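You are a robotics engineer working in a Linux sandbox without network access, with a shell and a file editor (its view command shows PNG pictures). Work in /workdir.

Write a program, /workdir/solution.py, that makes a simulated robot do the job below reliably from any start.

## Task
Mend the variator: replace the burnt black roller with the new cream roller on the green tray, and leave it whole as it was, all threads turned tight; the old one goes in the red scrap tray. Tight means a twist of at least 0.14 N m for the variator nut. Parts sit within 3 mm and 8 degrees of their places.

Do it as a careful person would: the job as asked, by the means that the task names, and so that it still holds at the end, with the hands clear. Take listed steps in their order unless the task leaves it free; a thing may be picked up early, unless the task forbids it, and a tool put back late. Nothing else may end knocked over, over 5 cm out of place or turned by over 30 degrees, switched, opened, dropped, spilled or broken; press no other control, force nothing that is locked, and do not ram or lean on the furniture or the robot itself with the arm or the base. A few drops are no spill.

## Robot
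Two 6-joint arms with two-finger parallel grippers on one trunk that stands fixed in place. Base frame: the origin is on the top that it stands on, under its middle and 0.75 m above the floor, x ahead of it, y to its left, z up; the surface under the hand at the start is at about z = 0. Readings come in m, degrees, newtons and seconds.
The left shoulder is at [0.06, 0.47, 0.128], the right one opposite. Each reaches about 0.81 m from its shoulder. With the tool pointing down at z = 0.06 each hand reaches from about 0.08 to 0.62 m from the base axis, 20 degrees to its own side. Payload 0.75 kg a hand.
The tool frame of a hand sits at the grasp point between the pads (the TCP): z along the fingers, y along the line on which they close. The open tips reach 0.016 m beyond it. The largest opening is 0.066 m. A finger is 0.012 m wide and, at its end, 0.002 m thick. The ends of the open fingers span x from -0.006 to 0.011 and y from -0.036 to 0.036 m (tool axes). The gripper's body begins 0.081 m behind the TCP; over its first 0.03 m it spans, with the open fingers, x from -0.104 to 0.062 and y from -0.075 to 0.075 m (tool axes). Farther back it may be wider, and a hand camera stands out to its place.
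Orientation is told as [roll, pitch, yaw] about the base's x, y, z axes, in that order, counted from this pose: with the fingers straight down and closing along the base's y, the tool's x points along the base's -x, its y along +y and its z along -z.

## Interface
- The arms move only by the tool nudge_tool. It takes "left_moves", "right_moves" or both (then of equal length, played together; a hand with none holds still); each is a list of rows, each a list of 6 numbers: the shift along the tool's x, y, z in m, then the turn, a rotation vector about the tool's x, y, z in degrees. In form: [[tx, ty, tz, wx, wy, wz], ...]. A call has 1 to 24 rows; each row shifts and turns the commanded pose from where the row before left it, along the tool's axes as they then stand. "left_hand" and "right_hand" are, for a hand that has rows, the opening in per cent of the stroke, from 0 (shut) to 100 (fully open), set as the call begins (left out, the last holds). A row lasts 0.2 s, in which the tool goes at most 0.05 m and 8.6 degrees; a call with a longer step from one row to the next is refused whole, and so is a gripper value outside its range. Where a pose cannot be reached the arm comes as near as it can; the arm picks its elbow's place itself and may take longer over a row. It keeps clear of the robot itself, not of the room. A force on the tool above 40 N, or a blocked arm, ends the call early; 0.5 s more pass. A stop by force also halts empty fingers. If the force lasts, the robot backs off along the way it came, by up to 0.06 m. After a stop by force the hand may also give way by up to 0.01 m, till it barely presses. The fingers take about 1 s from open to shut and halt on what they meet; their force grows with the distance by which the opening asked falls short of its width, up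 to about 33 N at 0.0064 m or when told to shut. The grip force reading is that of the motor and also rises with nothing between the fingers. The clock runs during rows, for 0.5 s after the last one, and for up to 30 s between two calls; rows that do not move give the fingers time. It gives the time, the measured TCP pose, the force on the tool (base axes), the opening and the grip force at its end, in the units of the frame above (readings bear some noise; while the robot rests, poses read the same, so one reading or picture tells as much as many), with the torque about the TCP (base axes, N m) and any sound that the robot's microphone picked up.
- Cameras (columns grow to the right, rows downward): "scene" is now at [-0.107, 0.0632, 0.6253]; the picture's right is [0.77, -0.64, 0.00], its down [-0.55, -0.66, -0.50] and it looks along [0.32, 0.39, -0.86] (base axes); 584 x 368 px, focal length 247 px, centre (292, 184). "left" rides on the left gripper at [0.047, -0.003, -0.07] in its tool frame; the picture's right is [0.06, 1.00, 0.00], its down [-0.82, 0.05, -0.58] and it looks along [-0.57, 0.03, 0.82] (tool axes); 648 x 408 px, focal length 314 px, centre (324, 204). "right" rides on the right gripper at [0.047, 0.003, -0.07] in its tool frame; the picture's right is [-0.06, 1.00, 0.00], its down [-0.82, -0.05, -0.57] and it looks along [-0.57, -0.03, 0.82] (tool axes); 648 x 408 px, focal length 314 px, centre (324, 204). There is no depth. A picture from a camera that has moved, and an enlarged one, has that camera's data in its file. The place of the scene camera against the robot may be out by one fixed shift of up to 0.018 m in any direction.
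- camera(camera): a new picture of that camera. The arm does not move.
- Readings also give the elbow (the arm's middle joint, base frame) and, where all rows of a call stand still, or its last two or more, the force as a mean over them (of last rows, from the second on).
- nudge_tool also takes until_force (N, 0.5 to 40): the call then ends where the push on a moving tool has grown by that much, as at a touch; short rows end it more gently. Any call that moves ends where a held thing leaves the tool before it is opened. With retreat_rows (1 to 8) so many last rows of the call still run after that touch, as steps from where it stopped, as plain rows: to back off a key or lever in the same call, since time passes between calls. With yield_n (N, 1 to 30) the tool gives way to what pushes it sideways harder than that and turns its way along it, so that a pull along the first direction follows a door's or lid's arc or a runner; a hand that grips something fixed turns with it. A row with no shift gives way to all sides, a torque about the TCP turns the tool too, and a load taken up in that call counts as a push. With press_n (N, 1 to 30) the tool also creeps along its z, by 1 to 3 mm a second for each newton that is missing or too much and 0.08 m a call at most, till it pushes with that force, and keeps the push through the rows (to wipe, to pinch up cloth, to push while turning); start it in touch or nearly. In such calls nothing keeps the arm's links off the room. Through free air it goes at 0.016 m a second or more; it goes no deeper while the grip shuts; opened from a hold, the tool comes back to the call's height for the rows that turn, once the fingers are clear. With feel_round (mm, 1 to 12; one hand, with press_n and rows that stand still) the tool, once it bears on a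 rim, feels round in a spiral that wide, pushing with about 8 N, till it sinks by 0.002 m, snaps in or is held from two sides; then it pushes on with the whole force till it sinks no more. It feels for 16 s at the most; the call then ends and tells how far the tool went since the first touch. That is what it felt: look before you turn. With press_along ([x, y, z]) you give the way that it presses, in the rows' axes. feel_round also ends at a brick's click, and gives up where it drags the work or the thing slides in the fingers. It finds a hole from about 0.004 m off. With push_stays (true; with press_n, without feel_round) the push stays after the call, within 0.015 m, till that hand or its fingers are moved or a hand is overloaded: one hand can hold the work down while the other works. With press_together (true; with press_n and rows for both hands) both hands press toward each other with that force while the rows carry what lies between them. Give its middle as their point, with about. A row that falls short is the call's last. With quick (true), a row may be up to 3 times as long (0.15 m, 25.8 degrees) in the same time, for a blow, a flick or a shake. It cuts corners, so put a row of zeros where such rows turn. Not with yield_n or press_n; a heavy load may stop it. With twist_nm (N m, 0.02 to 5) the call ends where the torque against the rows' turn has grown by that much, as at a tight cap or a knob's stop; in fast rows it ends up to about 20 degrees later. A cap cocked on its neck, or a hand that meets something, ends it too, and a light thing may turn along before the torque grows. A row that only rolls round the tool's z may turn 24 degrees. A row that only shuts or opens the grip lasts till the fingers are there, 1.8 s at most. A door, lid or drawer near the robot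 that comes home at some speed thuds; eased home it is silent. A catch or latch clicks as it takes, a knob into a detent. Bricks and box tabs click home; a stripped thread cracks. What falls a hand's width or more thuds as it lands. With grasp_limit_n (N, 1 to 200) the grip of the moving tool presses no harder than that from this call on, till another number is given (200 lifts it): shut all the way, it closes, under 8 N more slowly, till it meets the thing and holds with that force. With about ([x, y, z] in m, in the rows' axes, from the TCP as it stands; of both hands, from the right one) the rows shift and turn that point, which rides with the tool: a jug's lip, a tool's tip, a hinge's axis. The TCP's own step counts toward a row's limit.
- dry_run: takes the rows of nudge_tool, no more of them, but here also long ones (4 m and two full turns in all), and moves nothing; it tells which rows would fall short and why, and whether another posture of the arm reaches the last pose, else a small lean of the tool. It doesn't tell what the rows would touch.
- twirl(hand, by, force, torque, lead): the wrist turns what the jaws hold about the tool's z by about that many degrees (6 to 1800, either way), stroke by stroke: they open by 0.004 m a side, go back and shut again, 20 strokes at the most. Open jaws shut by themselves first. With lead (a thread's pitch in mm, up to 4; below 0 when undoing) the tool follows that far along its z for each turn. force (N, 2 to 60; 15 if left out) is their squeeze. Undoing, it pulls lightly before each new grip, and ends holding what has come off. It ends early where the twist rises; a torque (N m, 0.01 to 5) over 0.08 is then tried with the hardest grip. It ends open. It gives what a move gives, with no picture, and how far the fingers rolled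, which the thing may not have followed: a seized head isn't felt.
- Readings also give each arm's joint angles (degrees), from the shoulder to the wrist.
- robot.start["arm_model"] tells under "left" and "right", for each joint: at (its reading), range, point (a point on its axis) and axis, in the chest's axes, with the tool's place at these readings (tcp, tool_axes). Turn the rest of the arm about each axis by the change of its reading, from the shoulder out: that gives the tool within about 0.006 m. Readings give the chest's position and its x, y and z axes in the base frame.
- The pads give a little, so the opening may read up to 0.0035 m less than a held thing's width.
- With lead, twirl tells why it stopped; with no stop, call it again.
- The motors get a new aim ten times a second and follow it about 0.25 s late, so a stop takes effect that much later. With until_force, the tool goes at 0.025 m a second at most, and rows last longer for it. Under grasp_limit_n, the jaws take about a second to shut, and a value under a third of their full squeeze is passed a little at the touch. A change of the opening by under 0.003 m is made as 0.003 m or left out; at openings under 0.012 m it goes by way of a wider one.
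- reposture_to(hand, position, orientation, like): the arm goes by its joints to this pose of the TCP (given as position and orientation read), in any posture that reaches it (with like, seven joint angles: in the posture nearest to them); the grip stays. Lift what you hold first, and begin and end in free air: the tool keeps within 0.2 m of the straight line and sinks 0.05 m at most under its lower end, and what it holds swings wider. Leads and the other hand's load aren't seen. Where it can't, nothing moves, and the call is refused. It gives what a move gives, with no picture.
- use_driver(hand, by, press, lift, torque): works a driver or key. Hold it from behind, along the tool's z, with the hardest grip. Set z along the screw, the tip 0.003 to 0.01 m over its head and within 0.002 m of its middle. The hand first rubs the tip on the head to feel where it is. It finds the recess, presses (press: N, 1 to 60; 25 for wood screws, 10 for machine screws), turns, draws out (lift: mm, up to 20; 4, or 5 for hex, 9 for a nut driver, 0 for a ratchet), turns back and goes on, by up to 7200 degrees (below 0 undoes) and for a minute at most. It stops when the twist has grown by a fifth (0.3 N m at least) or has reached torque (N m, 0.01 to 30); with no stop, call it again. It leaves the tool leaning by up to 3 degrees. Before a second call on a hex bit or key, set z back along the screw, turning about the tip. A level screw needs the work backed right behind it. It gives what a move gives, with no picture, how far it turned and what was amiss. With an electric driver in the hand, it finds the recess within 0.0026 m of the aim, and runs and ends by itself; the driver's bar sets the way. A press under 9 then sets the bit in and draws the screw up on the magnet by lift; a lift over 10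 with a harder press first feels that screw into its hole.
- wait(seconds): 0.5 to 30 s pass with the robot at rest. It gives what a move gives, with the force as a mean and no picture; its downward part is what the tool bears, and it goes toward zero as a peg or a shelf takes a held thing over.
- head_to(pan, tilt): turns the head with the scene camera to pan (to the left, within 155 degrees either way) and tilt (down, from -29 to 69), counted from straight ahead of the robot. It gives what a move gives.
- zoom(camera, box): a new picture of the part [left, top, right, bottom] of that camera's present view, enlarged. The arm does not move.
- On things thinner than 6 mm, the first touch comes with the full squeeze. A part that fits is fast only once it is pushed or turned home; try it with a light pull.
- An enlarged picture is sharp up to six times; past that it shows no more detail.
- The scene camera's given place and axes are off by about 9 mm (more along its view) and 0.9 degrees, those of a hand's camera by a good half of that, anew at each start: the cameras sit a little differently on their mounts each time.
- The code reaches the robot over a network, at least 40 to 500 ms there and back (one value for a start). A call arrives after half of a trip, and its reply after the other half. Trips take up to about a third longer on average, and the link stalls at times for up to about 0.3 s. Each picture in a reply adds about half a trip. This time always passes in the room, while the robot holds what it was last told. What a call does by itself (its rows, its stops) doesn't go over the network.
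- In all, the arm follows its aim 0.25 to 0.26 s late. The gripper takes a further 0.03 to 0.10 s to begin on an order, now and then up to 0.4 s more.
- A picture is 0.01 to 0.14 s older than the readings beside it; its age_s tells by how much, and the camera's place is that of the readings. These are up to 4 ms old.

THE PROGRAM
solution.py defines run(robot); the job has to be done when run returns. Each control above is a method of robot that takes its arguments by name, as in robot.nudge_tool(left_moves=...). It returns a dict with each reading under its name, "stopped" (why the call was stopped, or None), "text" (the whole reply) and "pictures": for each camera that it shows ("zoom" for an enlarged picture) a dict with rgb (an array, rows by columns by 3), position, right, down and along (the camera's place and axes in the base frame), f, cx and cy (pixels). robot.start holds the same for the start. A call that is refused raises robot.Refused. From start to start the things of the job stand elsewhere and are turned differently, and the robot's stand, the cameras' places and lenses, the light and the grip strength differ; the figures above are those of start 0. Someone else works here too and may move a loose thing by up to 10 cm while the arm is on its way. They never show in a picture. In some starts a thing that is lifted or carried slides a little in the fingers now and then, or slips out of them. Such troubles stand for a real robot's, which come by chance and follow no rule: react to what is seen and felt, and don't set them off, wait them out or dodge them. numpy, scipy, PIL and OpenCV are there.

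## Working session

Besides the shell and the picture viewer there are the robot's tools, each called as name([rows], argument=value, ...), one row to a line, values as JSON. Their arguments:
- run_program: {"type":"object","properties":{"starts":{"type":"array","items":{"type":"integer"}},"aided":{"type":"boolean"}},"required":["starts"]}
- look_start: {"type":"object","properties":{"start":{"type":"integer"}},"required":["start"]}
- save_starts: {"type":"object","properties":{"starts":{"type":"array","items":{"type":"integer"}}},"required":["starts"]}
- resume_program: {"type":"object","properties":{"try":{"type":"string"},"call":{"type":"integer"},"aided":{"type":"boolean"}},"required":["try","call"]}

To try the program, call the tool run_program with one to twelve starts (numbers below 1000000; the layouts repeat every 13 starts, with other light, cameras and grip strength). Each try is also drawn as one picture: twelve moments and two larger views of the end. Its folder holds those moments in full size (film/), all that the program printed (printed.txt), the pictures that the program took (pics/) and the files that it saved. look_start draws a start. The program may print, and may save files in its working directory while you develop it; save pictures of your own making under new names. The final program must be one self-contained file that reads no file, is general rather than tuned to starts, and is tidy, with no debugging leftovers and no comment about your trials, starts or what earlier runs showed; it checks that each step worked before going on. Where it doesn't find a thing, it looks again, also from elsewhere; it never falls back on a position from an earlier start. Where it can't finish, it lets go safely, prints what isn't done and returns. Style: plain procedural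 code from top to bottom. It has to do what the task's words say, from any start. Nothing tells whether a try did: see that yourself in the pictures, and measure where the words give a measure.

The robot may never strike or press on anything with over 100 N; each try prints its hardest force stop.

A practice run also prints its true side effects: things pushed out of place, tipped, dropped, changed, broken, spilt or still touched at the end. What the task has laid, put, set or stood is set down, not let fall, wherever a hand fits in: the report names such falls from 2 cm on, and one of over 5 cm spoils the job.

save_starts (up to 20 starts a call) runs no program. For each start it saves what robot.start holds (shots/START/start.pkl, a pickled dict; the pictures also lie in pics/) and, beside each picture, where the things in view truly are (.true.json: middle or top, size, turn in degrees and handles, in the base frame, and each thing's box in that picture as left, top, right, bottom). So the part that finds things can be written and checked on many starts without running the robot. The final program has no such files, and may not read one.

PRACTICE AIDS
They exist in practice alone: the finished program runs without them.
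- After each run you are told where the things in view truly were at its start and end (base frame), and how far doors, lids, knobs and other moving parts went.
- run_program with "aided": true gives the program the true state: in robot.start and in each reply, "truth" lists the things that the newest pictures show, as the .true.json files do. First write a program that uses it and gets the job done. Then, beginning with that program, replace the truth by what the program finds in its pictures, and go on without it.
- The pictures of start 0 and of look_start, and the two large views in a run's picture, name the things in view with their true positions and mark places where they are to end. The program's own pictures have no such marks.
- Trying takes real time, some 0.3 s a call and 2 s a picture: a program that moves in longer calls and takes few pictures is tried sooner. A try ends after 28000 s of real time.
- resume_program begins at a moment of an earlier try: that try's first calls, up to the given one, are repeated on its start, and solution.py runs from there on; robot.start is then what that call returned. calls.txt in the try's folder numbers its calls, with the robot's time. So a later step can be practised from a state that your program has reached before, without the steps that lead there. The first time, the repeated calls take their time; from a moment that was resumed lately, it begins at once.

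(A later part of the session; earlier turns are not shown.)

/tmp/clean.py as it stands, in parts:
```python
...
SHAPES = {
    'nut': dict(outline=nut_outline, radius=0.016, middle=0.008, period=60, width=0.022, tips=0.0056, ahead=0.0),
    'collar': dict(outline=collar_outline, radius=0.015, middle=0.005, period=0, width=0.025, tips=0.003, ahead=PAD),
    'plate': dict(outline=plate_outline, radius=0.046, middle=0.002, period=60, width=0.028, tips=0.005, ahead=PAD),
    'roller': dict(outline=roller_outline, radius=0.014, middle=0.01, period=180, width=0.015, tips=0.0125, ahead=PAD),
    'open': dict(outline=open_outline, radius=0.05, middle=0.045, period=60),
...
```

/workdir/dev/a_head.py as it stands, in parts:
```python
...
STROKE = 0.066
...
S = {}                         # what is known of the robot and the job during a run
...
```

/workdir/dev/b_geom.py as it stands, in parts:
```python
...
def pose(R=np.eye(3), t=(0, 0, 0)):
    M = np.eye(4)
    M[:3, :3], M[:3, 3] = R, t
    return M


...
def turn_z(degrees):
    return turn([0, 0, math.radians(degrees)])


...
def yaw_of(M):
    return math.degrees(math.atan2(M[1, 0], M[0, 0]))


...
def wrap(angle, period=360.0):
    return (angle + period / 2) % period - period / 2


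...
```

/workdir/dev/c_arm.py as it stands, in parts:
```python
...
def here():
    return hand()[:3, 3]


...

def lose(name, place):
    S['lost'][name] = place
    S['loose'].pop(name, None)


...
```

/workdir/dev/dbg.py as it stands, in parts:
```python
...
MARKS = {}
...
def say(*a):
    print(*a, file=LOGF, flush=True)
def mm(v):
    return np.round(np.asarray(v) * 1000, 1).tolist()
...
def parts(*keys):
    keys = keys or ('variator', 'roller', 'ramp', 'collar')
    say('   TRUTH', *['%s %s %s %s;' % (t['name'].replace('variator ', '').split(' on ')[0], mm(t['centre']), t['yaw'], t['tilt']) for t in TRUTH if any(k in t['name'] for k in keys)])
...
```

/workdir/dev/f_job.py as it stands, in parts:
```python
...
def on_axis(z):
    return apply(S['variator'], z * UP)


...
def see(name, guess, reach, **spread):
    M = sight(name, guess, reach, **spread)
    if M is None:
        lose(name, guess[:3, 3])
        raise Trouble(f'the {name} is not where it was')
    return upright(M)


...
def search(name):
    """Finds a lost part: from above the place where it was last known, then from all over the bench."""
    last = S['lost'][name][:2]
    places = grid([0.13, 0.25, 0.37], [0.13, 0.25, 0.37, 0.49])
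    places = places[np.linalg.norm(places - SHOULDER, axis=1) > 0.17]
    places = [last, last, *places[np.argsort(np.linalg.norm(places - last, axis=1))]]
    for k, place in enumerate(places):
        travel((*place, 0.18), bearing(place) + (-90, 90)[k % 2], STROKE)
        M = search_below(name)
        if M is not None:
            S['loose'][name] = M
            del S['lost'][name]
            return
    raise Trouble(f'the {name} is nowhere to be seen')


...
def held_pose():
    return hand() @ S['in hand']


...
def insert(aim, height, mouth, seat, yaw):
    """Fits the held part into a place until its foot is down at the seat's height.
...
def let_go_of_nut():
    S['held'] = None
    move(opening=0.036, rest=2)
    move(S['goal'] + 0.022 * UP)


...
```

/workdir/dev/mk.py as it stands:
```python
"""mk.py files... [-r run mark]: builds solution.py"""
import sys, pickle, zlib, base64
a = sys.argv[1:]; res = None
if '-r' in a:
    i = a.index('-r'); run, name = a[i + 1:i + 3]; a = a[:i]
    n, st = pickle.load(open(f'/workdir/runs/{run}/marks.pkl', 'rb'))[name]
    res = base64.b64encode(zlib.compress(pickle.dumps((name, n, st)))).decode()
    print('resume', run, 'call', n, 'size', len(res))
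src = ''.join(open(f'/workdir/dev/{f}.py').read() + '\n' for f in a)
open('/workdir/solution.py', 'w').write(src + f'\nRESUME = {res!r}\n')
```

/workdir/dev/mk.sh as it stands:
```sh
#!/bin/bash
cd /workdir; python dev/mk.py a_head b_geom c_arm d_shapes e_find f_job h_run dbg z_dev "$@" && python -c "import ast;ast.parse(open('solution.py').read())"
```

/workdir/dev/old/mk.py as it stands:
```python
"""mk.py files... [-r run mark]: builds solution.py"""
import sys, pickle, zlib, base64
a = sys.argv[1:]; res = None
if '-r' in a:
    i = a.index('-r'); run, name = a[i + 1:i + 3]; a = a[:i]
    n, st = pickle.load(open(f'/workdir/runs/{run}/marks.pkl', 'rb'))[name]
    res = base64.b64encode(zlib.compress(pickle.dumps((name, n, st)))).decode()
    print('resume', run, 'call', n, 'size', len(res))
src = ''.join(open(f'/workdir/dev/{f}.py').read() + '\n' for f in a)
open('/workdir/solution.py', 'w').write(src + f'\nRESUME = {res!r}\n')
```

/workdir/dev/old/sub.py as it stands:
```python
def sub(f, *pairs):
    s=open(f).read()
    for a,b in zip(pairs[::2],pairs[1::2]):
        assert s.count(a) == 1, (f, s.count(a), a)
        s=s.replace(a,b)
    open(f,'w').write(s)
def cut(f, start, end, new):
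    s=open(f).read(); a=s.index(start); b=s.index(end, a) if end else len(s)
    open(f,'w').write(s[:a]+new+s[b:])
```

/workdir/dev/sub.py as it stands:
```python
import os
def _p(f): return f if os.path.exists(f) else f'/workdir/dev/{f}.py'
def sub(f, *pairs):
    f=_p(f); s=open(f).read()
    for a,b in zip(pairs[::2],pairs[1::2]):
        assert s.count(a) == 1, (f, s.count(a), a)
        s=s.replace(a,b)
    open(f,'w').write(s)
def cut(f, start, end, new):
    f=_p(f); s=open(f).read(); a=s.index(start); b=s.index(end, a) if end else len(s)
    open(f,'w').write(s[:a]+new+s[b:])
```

View /tmp/a.png

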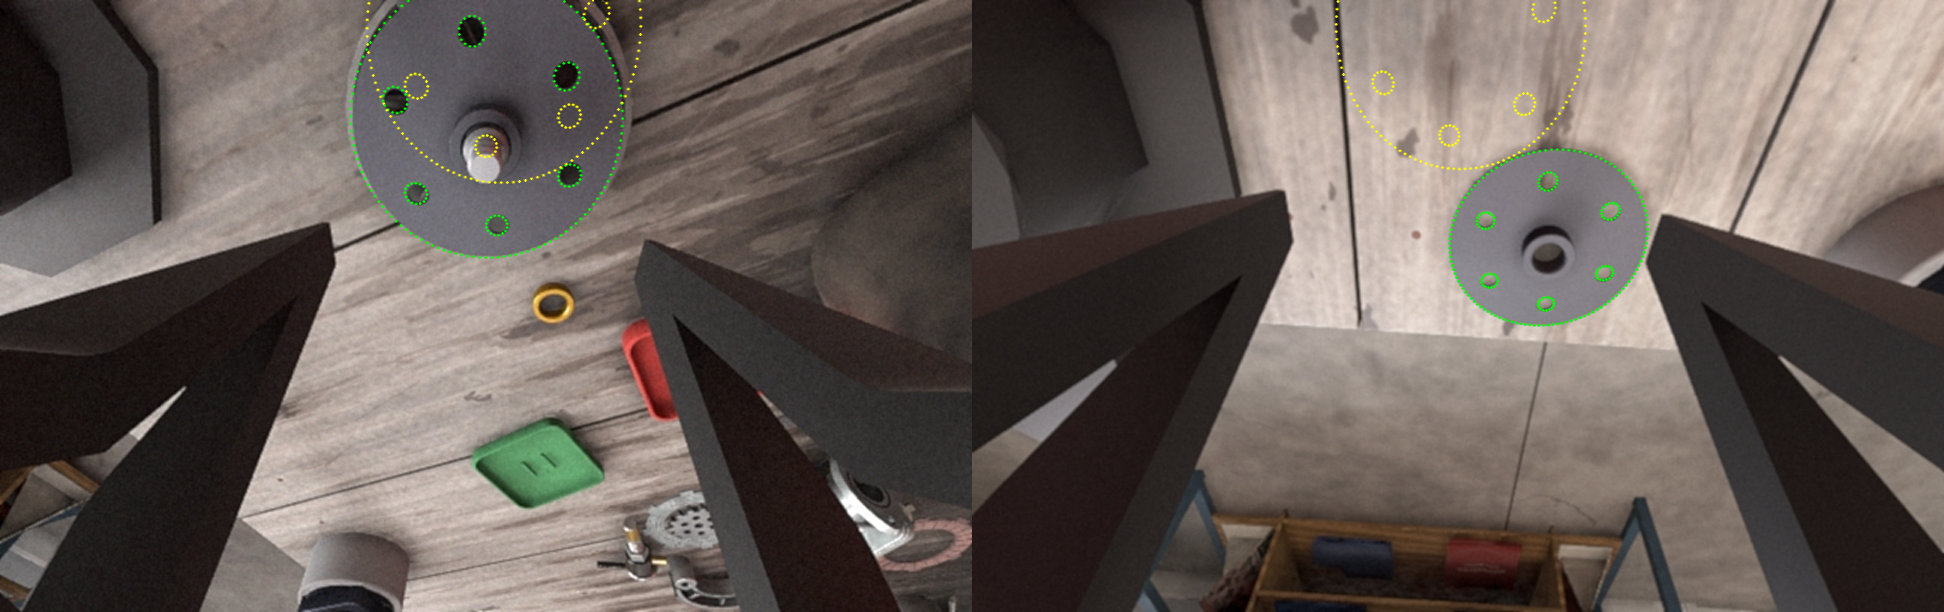

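```bash
cd /workdir; dev/mk.sh -r 025_start7 'put on the ramp plate'
```

```text
resume 025_start7 call 246 size 138540
```

resume_program(try="025_start7", call=246, aided=true)

```text
start 7: the program ran to its end; ended at 664 s after 272 calls; force stops 0; side effects: none; picture: runs/026_start7/film.png
truly, at the start (base frame, m): variator pulley on its stand middle [0.3, 0.346, 0.045], turned -86.0 degrees; cream roller middle [0.225, 0.081, 0.014], turned -166.0 degrees; ramp plate middle [0.3, 0.346, 0.057], turned -86.0 degrees; spacer collar middle [0.3, 0.346, 0.069], turned -86.0 degrees; variator nut middle [0.3, 0.346, 0.08], turned -86.0 degrees; scrap top [0.363, 0.151, 0.004], turned -88.0 degrees; clutch pressure plate middle [0.49, -0.328, 0.017], turned -80.0 degrees; cardboard scrap middle [0.53, -0.541, 0.001], turned -90.0 degrees; blue flat screwdriver middle [0.545, -0.361, 0.009], turned 93.0 degrees; worn brake shoe middle [0.475, -0.31, 0.013], turned 38.0 degrees; emery stick middle [0.394, -0.27, 0.003], turned 8.0 degrees; gear lever middle [0.629, -0.365, 0.026], turned -88.0 degrees; green wire middle [0.461, 0.581, 0.078]; primary gear middle [0.666, -0.446, 0.059], turned -12.0 degrees; starter motor middle [0.661, -0.363, 0.036], turned -117.0 degrees; clutch plate middle [0.618, -0.29, 0.039], turned -72.0 degrees
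truly, at the end (base frame, m): variator pulley on its stand middle [0.3, 0.346, 0.045], turned -86.0 degrees; cream roller middle [0.303, 0.311, 0.04], turned -86.0 degrees; cream roller middle [0.332, 0.331, 0.04], turned -26.0 degrees; cream roller middle [0.27, 0.326, 0.04], turned 30.0 degrees; ramp plate middle [0.3, 0.346, 0.057], turned -145.0 degrees; spacer collar middle [0.3, 0.346, 0.069], turned -85.0 degrees; variator nut middle [0.3, 0.346, 0.08], turned 169.0 degrees; burnt black roller middle [0.365, 0.151, 0.014], turned 1.0 degrees; scrap top [0.363, 0.151, 0.004], turned -88.0 degrees; clutch pressure plate middle [0.49, -0.328, 0.017], turned -80.0 degrees; cardboard scrap middle [0.53, -0.541, 0.001], turned -90.0 degrees; blue flat screwdriver middle [0.545, -0.361, 0.009], turned 93.0 degrees; worn brake shoe middle [0.475, -0.31, 0.013], turned 38.0 degrees; emery stick middle [0.394, -0.27, 0.003], turned 8.0 degrees; green wire middle [0.461, 0.581, 0.078]; gear lever middle [0.629, -0.365, 0.026], turned -88.0 degrees
truly, parts that move: choke lever turns from 0 (shut) to 45 (open) degrees: -0 at the start, -0 to -0 on the way, -0 at the end; fuel tap lever turns from 0 (shut) to 90 (open) degrees: 0 at the start, 0 to 0 on the way, 0 at the end
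Could not put on the ramp plate yet: the plate slipped out of the fingers
DONE
```

```bash
cd /workdir; dev/L 026_start7 170 'TROUBLE' 'MARK put on the collar' | grep -v "^#" | cut -c1-200; dev/mk.sh -r 025_start11 'put on the ramp plate'
```

```text
TROUBLE put on the ramp plate the plate slipped out of the fingers
TRUTH pulley [300.0,346.0,45.0] -86.0 0; cream roller [332.0,331.0,40.0] -26.0 90; cream roller [297.0,382.0,40.0] 94.0 90; cream roller [270.0,326.0,40.0] 50.0 90; ramp 
PIC 5 #276
PIC 6 #277
PIC 7 #283
CANDIDATE [303.0,346.1,50.0] 39.23515336221942 0.58
PIC 8 #284
FIT plate [302.4,345.6,49.8] off [-0.5,-0.5,-0.2] y40.6 l0.3 q 0.92
PIC 9 #288
FIT plate [302.1,345.2,49.0] off [-0.3,-0.4,-0.7] y40.1 l0.1 q 0.79
PIC 10 #290
FIT plate [302.0,344.3,49.7] off [-0.1,-0.9,0.7] y39.8 l0.0 q 0.73
TRUTH pulley [300.0,346.0,45.0] -86.0 0; ramp plate [300.0,346.0,57.0] -80.0 0; spacer collar [290.0,227.0,5.0] -105.0 0; nut [298.0,469.0,7.0] 31.0 0; burnt black roller
PIC 11 #297
FIT plate [298.9,346.8,92.3] off [-0.2,-0.3,-0.4] y38.9 l1.0 q 0.72
IN HAND plate [3.4,0.7,20.2] -> [3.6,0.0,20.7] l1.0
TRUTH pulley [300.0,346.0,45.0] -86.0 0; cream roller [332.0,331.0,40.0] -26.0 90; cream roller [297.0,381.0,40.0] 94.0 89; cream roller [270.0,326.0,40.0] 34.0 90; ramp 
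PIC 12 #312
FIT plate [177.5,287.5,-0.2] off [1.4,1.1,-0.2] y8.2 l0.3 q 0.78
TRUTH pulley [300.0,346.0,45.0] -86.0 0; ramp plate [176.0,294.0,7.0] -111.0 0; spacer collar [290.0,227.0,5.0] -105.0 0; nut [298.0,469.0,7.0] 31.0 0; burnt black roller
AFRESH
PIC 13 #317
FIT open [302.1,345.3,-0.3] off [0.1,0.2,-0.3] y-25.5 l0.1 q 0.83
PIC 14 #321
FIT plate [177.8,287.8,-0.1] off [0.3,0.3,0.1] y8.4 l0.2 q 0.78
PIC 15 #323
FIT plate [177.0,287.1,-0.1] off [-0.8,-0.7,-0.0] y8.0 l0.5 q 0.75
TRUTH pulley [300.0,346.0,45.0] -86.0 0; ramp plate [178.0,295.0,7.0] -111.0 0; spacer collar [290.0,227.0,5.0] -105.0 0; nut [298.0,469.0,7.0] 31.0 0; burnt black roller
PIC 16 #330
FIT plate [175.4,292.3,19.3] off [0.8,-0.1,0.6] y7.3 l1.0 q 0.80
IN HAND plate [3.2,-0.5,20.6] -> [3.0,-0.1,20.5] l0.8
TRUTH pulley [300.0,346.0,45.0] -86.0 0; ramp plate [174.0,299.0,26.0] -112.0 1; spacer collar [290.0,227.0,5.0] -105.0 0; nut [298.0,469.0,7.0] 31.0 0; burnt black rolle
PIC 17 #334
FIT plate [301.2,346.9,98.9] off [0.1,-0.3,-0.6] y-25.5 l1.2 q 0.76
IN HAND plate [3.0,-0.1,20.5] -> [3.0,-0.1,20.6] l1.0
TRUTH pulley [300.0,346.0,45.0] -86.0 0; cream roller [303.0,311.0,40.0] -86.0 90; cream roller [329.0,366.0,40.0] 34.0 89; cream roller [268.0,361.0,40.0] 154.0 90; ramp
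FOOT plate [-0.5,-1.9,-0.3]
TRUTH pulley [300.0,346.0,45.0] -86.0 0; cream roller [303.0,311.0,40.0] -86.0 90; cream roller [329.0,366.0,40.0] 34.0 90; cream roller [268.0,361.0,40.0] 154.0 90; ramp
PIC 18 #354
FIT plate [302.5,344.9,50.0] off [0.5,-0.5,0.0] y-25.3 l0.2 q 0.83
SEATED plate [0.7,-0.3,0.0] 0.21119217434136975
TRUTH pulley [300.0,346.0,45.0] -86.0 0; ramp plate [300.0,346.0,57.0] -145.0 0; spacer collar [290.0,227.0,5.0] -105.0 0; nut [298.0,469.0,7.0] 31.0 0; burnt black rolle
MARK put on the collar 354
resume 025_start11 call 251 size 138572
```

resume_program(try="025_start11", call=251, aided=true)

```text
start 11: the program ran to its end; ended at 644 s after 227 calls; force stops 0; side effects: none; picture: runs/027_start11/film.png
truly, at the start (base frame, m): variator pulley on its stand middle [0.202, 0.303, 0.045], turned -103.0 degrees; cream roller middle [0.23, 0.087, 0.014], turned -168.0 degrees; ramp plate middle [0.202, 0.303, 0.057], turned -103.0 degrees; variator nut middle [0.202, 0.303, 0.08], turned -103.0 degrees; scrap top [0.353, 0.156, 0.004], turned -97.0 degrees; clutch pressure plate middle [0.49, -0.328, 0.017], turned -80.0 degrees; cardboard scrap middle [0.53, -0.541, 0.001], turned -90.0 degrees; blue flat screwdriver middle [0.545, -0.361, 0.009], turned 93.0 degrees; worn brake shoe middle [0.475, -0.31, 0.013], turned 38.0 degrees; emery stick middle [0.394, -0.27, 0.003], turned 8.0 degrees; green wire middle [0.461, 0.581, 0.078]; gear lever middle [0.629, -0.365, 0.026], turned -88.0 degrees; primary gear middle [0.666, -0.446, 0.059], turned -12.0 degrees; starter motor middle [0.661, -0.363, 0.036], turned -117.0 degrees; clutch plate middle [0.618, -0.29, 0.039], turned -72.0 degrees; float bowl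 middle [0.425, -0.187, 0.018], turned -120.0 degrees
truly, at the end (base frame, m): variator pulley on its stand middle [0.202, 0.303, 0.045], turned -103.0 degrees; ramp plate middle [0.203, 0.303, 0.057], turned -163.0 degrees; variator nut middle [0.202, 0.303, 0.08], turned 134.0 degrees; burnt black roller middle [0.34, 0.155, 0.014], turned -5.0 degrees; scrap top [0.353, 0.156, 0.004], turned -97.0 degrees; clutch pressure plate middle [0.49, -0.328, 0.017], turned -80.0 degrees; cardboard scrap middle [0.53, -0.541, 0.001], turned -90.0 degrees; blue flat screwdriver middle [0.545, -0.361, 0.009], turned 93.0 degrees; worn brake shoe middle [0.475, -0.31, 0.013], turned 38.0 degrees; emery stick middle [0.394, -0.27, 0.003], turned 8.0 degrees; green wire middle [0.461, 0.581, 0.078]; gear lever middle [0.629, -0.365, 0.026], turned -88.0 degrees; primary gear middle [0.666, -0.446, 0.059], turned -12.0 degrees; starter motor middle [0.661, -0.363, 0.036], turned -117.0 degrees; clutch plate middle [0.618, -0.29, 0.039], turned -72.0 degrees; float bowl middle [0.425, -0.187, 0.018], turned -120.0 degrees
truly, parts that move: choke lever turns from 0 (shut) to 45 (open) degrees: -0 at the start, -0 to -0 on the way, -0 at the end; fuel tap lever turns from 0 (shut) to 90 (open) degrees: 0 at the start, 0 to 0 on the way, 0 at the end
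Could not put on the ramp plate yet: the plate is not where it was
DONE
```

```bash
cd /workdir; dev/L 027_start11 170 'MARK put on the ramp' 'MARK put on the collar' | cut -c1-170 | head -70; grep -h "ramp plate" runs/025_start11/log.txt | sed 's/.*ramp plate/plate/' | cut -c1-50 | uniq | tail -5; cat runs/025_start11/calls.txt | sed -n 240,262p | cut -c1-150
```

```text
MARK put on the ramp plate 252
AFRESH
#254 t=324.4 at [168.2,293.6,127.8] sl [1.9,-2.7,7.2] y22.2/-0.2 l1.3 F [0.7,-0.3,-2.2] Tz -0.01 w 0.0218 0.1
#255 t=326.0 at [168.4,293.4,128.9] sl [1.7,-2.5,6.1] y-28.4/0.2 l1.3 F [-1.3,-0.3,-2.2] Tz -0.02 w 0.0218 0.0
#256 t=327.3 at [196.6,306.9,130.8] sl [4.4,-2.4,4.2] y-49.6/0.1 l1.1 F [-0.6,2.7,-0.8] Tz 0.04 w 0.0399 0.0
#257 t=328.2 at [199.7,305.0,125.3] sl [1.3,-0.5,-0.3] y-49.6/-0.0 l0.3 F [0.0,0.0,1.4] Tz 0.01 w 0.0399 0.0
PIC 0 #258
FIT open [202.7,301.8,0.0] off [1.7,-2.6,0.0] y22.3 l0.4 q 0.81
#259 t=329.8 at [198.1,307.3,126.8] sl [2.9,-2.8,8.2] y-49.6/0.1 l1.2 F [0.0,-0.8,-2.7] Tz 0.01 w 0.0399 0.0
#260 t=331.5 at [76.3,251.1,129.8] sl [0.2,-5.3,5.2] y-85.8/0.4 l1.1 F [-0.4,2.4,-0.1] Tz -0.01 w 0.0399 0.0
#261 t=332.8 at [76.4,246.6,74.7] sl [0.1,-0.8,0.3] y-85.8/0.3 l0.3 F [1.2,0.0,2.1] Tz 0.03 w 0.0399 0.1
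PIC 1 #262
FIT plate [68.4,250.1,1.9] off [-8.1,4.3,1.7] y-28.1 l0.3 q 0.12
TROUBLE put on the ramp plate the plate is not where it was
TRUTH pulley [202.0,303.0,45.0] -103.0 0; cream roller [168.0,293.0,40.0] -161.0 90; ramp plate [-1.0,203.0,7.0] -142.0 0; nut [230.0,181.0,7.0] -35.0 0;
PIC 2 #263
PIC 3 #264
#265 t=336.5 at [76.6,246.9,73.4] sl [-0.1,-1.1,1.6] y-85.8/0.2 l0.3 F [0.0,-0.4,2.2] Tz 0.04 w 0.0479 0.0
#266 t=340.0 at [76.2,249.4,132.5] sl [0.3,-3.6,8.5] y-85.8/0.1 l1.3 F [1.3,0.1,-2.2] Tz 0.01 w 0.0479 0.1
#267 t=341.1 at [76.3,248.8,171.5] sl [0.2,-3.0,8.5] y-85.8/-0.1 l1.2 F [-1.0,-0.6,-2.5] Tz 0.01 w 0.0479 0.0
#268 t=342.6 at [76.6,248.6,173.4] sl [-0.1,-2.8,6.6] y-145.8/0.5 l1.2 F [-0.2,1.0,-1.7] Tz -0.02 w 0.0479 0.1
#269 t=344.1 at [76.5,248.4,173.7] sl [0.0,-2.6,6.3] y-175.8/0.4 l1.2 F [-0.7,1.0,-1.9] Tz 0.0 w 0.0657 0.1
PIC 4 #270
CANDIDATE [0.5,194.4,0.0] 43.59461484691047 0.55
PIC 5 #271
FIT plate [1.0,194.3,0.5] off [0.5,-0.1,0.5] y42.9 l0.4 q 0.87
AFRESH
#273 t=348.1 at [76.6,247.9,174.5] sl [-0.1,-2.1,5.5] y-115.8/-0.2 l1.2 F [-0.8,-0.6,-1.0] Tz 0.03 w 0.0657 0.1
#274 t=350.6 at [200.3,302.4,134.3] sl [1.5,-0.6,0.7] y-49.9/-0.6 l0.4 F [-0.5,-0.5,1.3] Tz -0.01 w 0.0399 0.1
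#275 t=351.5 at [200.8,302.4,133.9] sl [1.0,-0.6,1.1] y-49.9/-0.2 l0.4 F [0.8,-0.2,1.3] Tz 0.0 w 0.0399 0.0
#276 t=352.4 at [201.0,302.5,124.5] sl [0.8,-0.7,0.5] y-49.9/-0.1 l0.3 F [0.0,-0.4,1.7] Tz -0.01 w 0.0399 0.0
PIC 6 #277
FIT open [201.5,301.8,0.2] off [-0.4,0.1,0.2] y22.2 l0.1 q 0.79
#278 t=353.8 at [199.2,304.5,127.1] sl [2.6,-2.7,7.9] y-49.9/-0.1 l1.4 F [-0.6,-0.7,-1.9] Tz -0.01 w 0.0399 0.0
#279 t=356.2 at [2.4,200.5,129.7] sl [-1.4,-6.2,5.3] y-102.1/0.1 l1.4 F [0.3,3.0,-0.7] Tz 0.05 w 0.0399 0.0
#280 t=357.6 at [1.4,196.0,75.0] sl [-0.4,-1.7,0.0] y-102.1/0.1 l0.3 F [-0.1,0.0,2.1] Tz 0.01 w 0.0399 0.0
PIC 7 #281
FIT plate [-3.4,201.8,-0.1] off [-4.4,7.5,-0.6] y43.0 l0.1 q 0.82
#282 t=360.0 at [-3.0,199.2,39.6] sl [-1.2,-0.8,-0.7] y-103.3/0.0 l0.3 F [-0.5,-0.7,1.5] Tz -0.02 w 0.0399 0.0
PIC 8 #283
FIT plate [-3.3,201.7,-0.4] off [0.1,-0.1,-0.2] y43.0 l0.2 q 0.79
#284 t=361.6 at [-3.8,198.6,28.7] sl [-1.1,-0.9,0.7] y-103.3/-0.1 l0.2 F [-0.6,-0.3,1.7] Tz 0.02 w 0.0399 0.1
#285 t=362.5 at [-3.6,198.2,25.0] sl [-1.5,-0.7,0.4] y-103.3/-0.1 l0.2 F [-0.8,-0.6,2.4] Tz 0.03 w 0.0399 0.2
#286 t=363.4 at [-4.5,198.9,22.3] sl [-0.9,-1.4,0.9] y-103.3/0.0 l0.2 F [-0.7,-0.5,2.1] Tz 0.0 w 0.0399 0.1
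#287 t=364.4 at [-4.6,198.2,20.5] sl [-0.5,-1.1,1.0] y-103.3/0.0 l0.2 F [0.8,-0.4,1.5] Tz 0.03 w 0.0399 0.1
#288 t=366.2 at [-4.5,198.7,19.7] sl [-0.6,-1.6,1.8] y-103.3/-0.1 l0.3 F [0.5,1.4,2.8] Tz 0.01 w 0.0271 32.1
TRUTH pulley [202.0,303.0,45.0] -103.0 0; cream roller [195.0,269.0,40.0] -103.0 89; cream roller [229.0,279.0,40.0] -43.0 89; cream roller [236.0,314.0,40.0] 17.0 89; ra
#289 t=367.9 at [-3.1,204.8,35.5] sl [-2.0,-7.7,10.4] y-103.3/-0.1 l2.0 F [-0.5,0.0,-5.1] Tz 0.0 w 0.0271 33.1
PIC 9 #290
FIT plate [-2.2,208.4,15.9] off [-0.5,-0.0,0.4] y43.2 l1.0 q 0.77
IN HAND plate [3.2,0.5,20.1] -> [3.5,0.1,19.9] l1.1
TRUTH pulley [202.0,303.0,45.0] -103.0 0; cream roller [195.0,269.0,40.0] -103.0 89; cream roller [229.0,279.0,40.0] -43.0 89; cream roller [236.0,314.0,40.0] 17.0 89; ra
#291 t=369.7 at [-4.1,201.7,123.8] sl [-1.0,-4.6,11.2] y-103.3/-0.1 l2.0 F [-0.1,-0.4,-4.4] Tz 0.0 w 0.0271 33.3
#292 t=372.2 at [198.2,304.7,130.4] sl [3.3,-2.8,4.6] y-124.5/0.2 l1.1 F [-0.5,2.3,-3.2] Tz 0.03 w 0.0271 33.4
#293 t=373.4 at [198.9,300.8,121.0] sl [0.5,-1.7,-0.0] y-124.5/0.1 l0.3 F [1.1,0.0,0.0] Tz -0.02 w 0.0271 33.2
PIC 10 #294
FIT plate [201.0,302.9,100.3] off [0.1,-0.8,-0.8] y22.2 l1.0 q 0.77
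IN HAND plate [3.5,0.1,19.9] -> [3.5,0.1,20.0] l1.1
TRUTH pulley [202.0,303.0,45.0] -103.0 0; cream roller [195.0,269.0,40.0] -103.0 89; cream roller [229.0,279.0,40.0] -43.0 89; cream roller [236.0,314.0,40.0] 17.0 89; cr
#295 t=375.0 at [199.5,298.9,106.1] sl [0.2,-0.9,1.1] y-124.5/0.1 l0.3 F [1.0,0.0,-0.1] Tz -0.01 w 0.0271 33.3
#296 t=376.2 at [199.2,299.1,99.9] sl [0.5,-0.9,1.0] y-124.5/0.1 l0.3 F [0.0,0.0,-0.5] Tz 0.01 w 0.0271 33.1
#297 t=377.1 at [199.1,299.4,96.9] sl [0.7,-1.2,0.8] y-124.5/0.1 l0.3 F [0.3,-0.6,0.4] Tz 0.0 w 0.0271 32.7
#298 t=378.0 at [199.5,298.9,95.2] sl [0.5,-0.8,0.5] y-124.5/0.1 l0.3 F [-0.1,0.3,-0.2] Tz 0.03 w 0.0271 32.9
#299 t=378.9 at [199.3,299.1,93.0] sl [0.6,-0.8,1.0] y-124.5/0.1 l0.3 F [1.7,-0.8,-0.3] Tz 0.01 w 0.0271 33.1
#300 t=379.8 at [199.5,299.0,92.0] sl [0.4,-0.7,1.0] y-124.5/0.1 l0.3 F [0.1,-0.2,-1.2] Tz 0.02 w 0.0271 33.1
#301 t=380.9 at [199.6,299.0,91.0] sl [0.3,-0.7,1.0] y-124.5/0.1 l0.3 F [0.4,0.1,0.5] Tz 0.02 w 0.0271 33.1
#302 t=381.8 at [199.5,298.8,90.4] sl [0.4,-0.5,0.6] y-124.5/0.1 l0.3 F [0.1,-0.4,0.3] Tz 0.05 w 0.0271 33.0
#303 t=382.7 at [199.4,299.1,88.6] sl [0.5,-0.8,1.4] y-124.5/0.1 l0.3 F [0.3,-0.9,0.5] Tz 0.04 w 0.0271 32.9
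#304 t=383.6 at [199.0,299.4,87.9] sl [0.9,-1.1,1.1] y-124.5/0.1 l0.3 F [1.3,-0.9,0.2] Tz 0.01 w 0.0271 32.9
#305 t=384.5 at [199.3,299.5,87.0] sl [0.6,-1.2,1.1] y-124.5/0.1 l0.3 F [-0.3,0.6,-0.1] Tz 0.07 w 0.0271 33.1
plate [-1.0, 203.0, 7.0] -142.0 0; spacer collar [
plate [-1.0, 203.0, 7.0] -142.0 0; nut [230.0, 181
plate 251
plate the plate is not where it was
plate [-1.0, 203.0, 7.0] -142.0 0; nut [230.0, 181
240 310.4 s nudge_tool
241 311.4 s nudge_tool
242 312.3 s nudge_tool
243 313.2 s nudge_tool
244 314.1 s nudge_tool
245 315.0 s nudge_tool
246 315.9 s nudge_tool
247 316.8 s nudge_tool
248 318.5 s nudge_tool
249 320.8 s nudge_tool
250 321.0 s zoom
251 321.4 s zoom
252 322.7 s reposture_to
253 323.8 s nudge_tool
254 325.3 s nudge_tool
255 326.7 s nudge_tool
256 327.6 s nudge_tool
257 327.8 s zoom
258 329.2 s nudge_tool
259 331.0 s nudge_tool
260 332.3 s nudge_tool
261 332.5 s zoom
262 333.6 s camera
```

```bash
cd /workdir; python - <<'EOF'
import sys; sys.path.insert(0,'dev')
from sub import *
sub('c_arm', '''def lose(name, place):
    S['lost'][name] = place
''', '''def lose(name, last_pose):
    S['lost'][name] = last_pose
''', '''        S['held'] = None
        lose(name, here())
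''', '''        S['held'] = None
        lose(name, held_pose())
''')
sub('f_job', "lose(name, guess[:3, 3])", "lose(name, guess)",
"last = S['lost'][name][:2]", "last = S['lost'][name][:2, 3]",
'''            S['loose'][name] = M
            del S['lost'][name]
''', '''            turned = yaw_of(S['lost'].pop(name)) - yaw_of(M)
            S['loose'][name] = M @ pose(turn_z(turned - wrap(turned, SHAPES[name]['period'] or 1)))
''')
EOF
cat > dev/x10.py <<'EOF'
# drops held parts on purpose (development only)
import random, hashlib
DROP = dict(rng=None, since=None, done=set(), at=None)
CHANCE = dict({'nut': 0.5, 'collar': 0.5, 'plate': 0.5, 'old roller': 0.5, 'new roller': 0.5})
_play = play
def play(poses, **options):
    if DROP['rng'] is None:
        DROP['rng'] = random.Random(int(S['lens']['f'] * 1e4) + SALT)
    rng, name = DROP['rng'], S['held']
    key = (name, list(MARKS)[-1])
    if name and key not in DROP['done'] and 'left_hand' not in options:
        if DROP['since'] != key:
            DROP['since'] = key
            DROP['at'] = S['reply']['clock'] + (rng.uniform(1.0, 11) if rng.random() < CHANCE[name] else 1e9)
        rows = (DROP['at'] - S['reply']['clock']) / 0.2
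        if rows < len(poses) + 3:
            DROP['done'].add(key)
            k = int(np.clip(rows - 2, 0, len(poses) - 1))
            if k and not _play(poses[:k], **options):
                return False
            say('DROP', name, mm(held_pose()[:3, 3]), 'axis', mm(on_axis(0)))
            ok = _play(poses[k:], left_hand=100 * (S['width'] + 0.006) / STROKE, **options)
            _play([S['aim']] * 4, left_hand=0)
            parts()
            return ok
    return _play(poses, **options)
SALT = 0
EOF
python dev/mk.py a_head b_geom c_arm d_shapes e_find f_job h_run dbg z_dev x10
```

```text
(no output)
```

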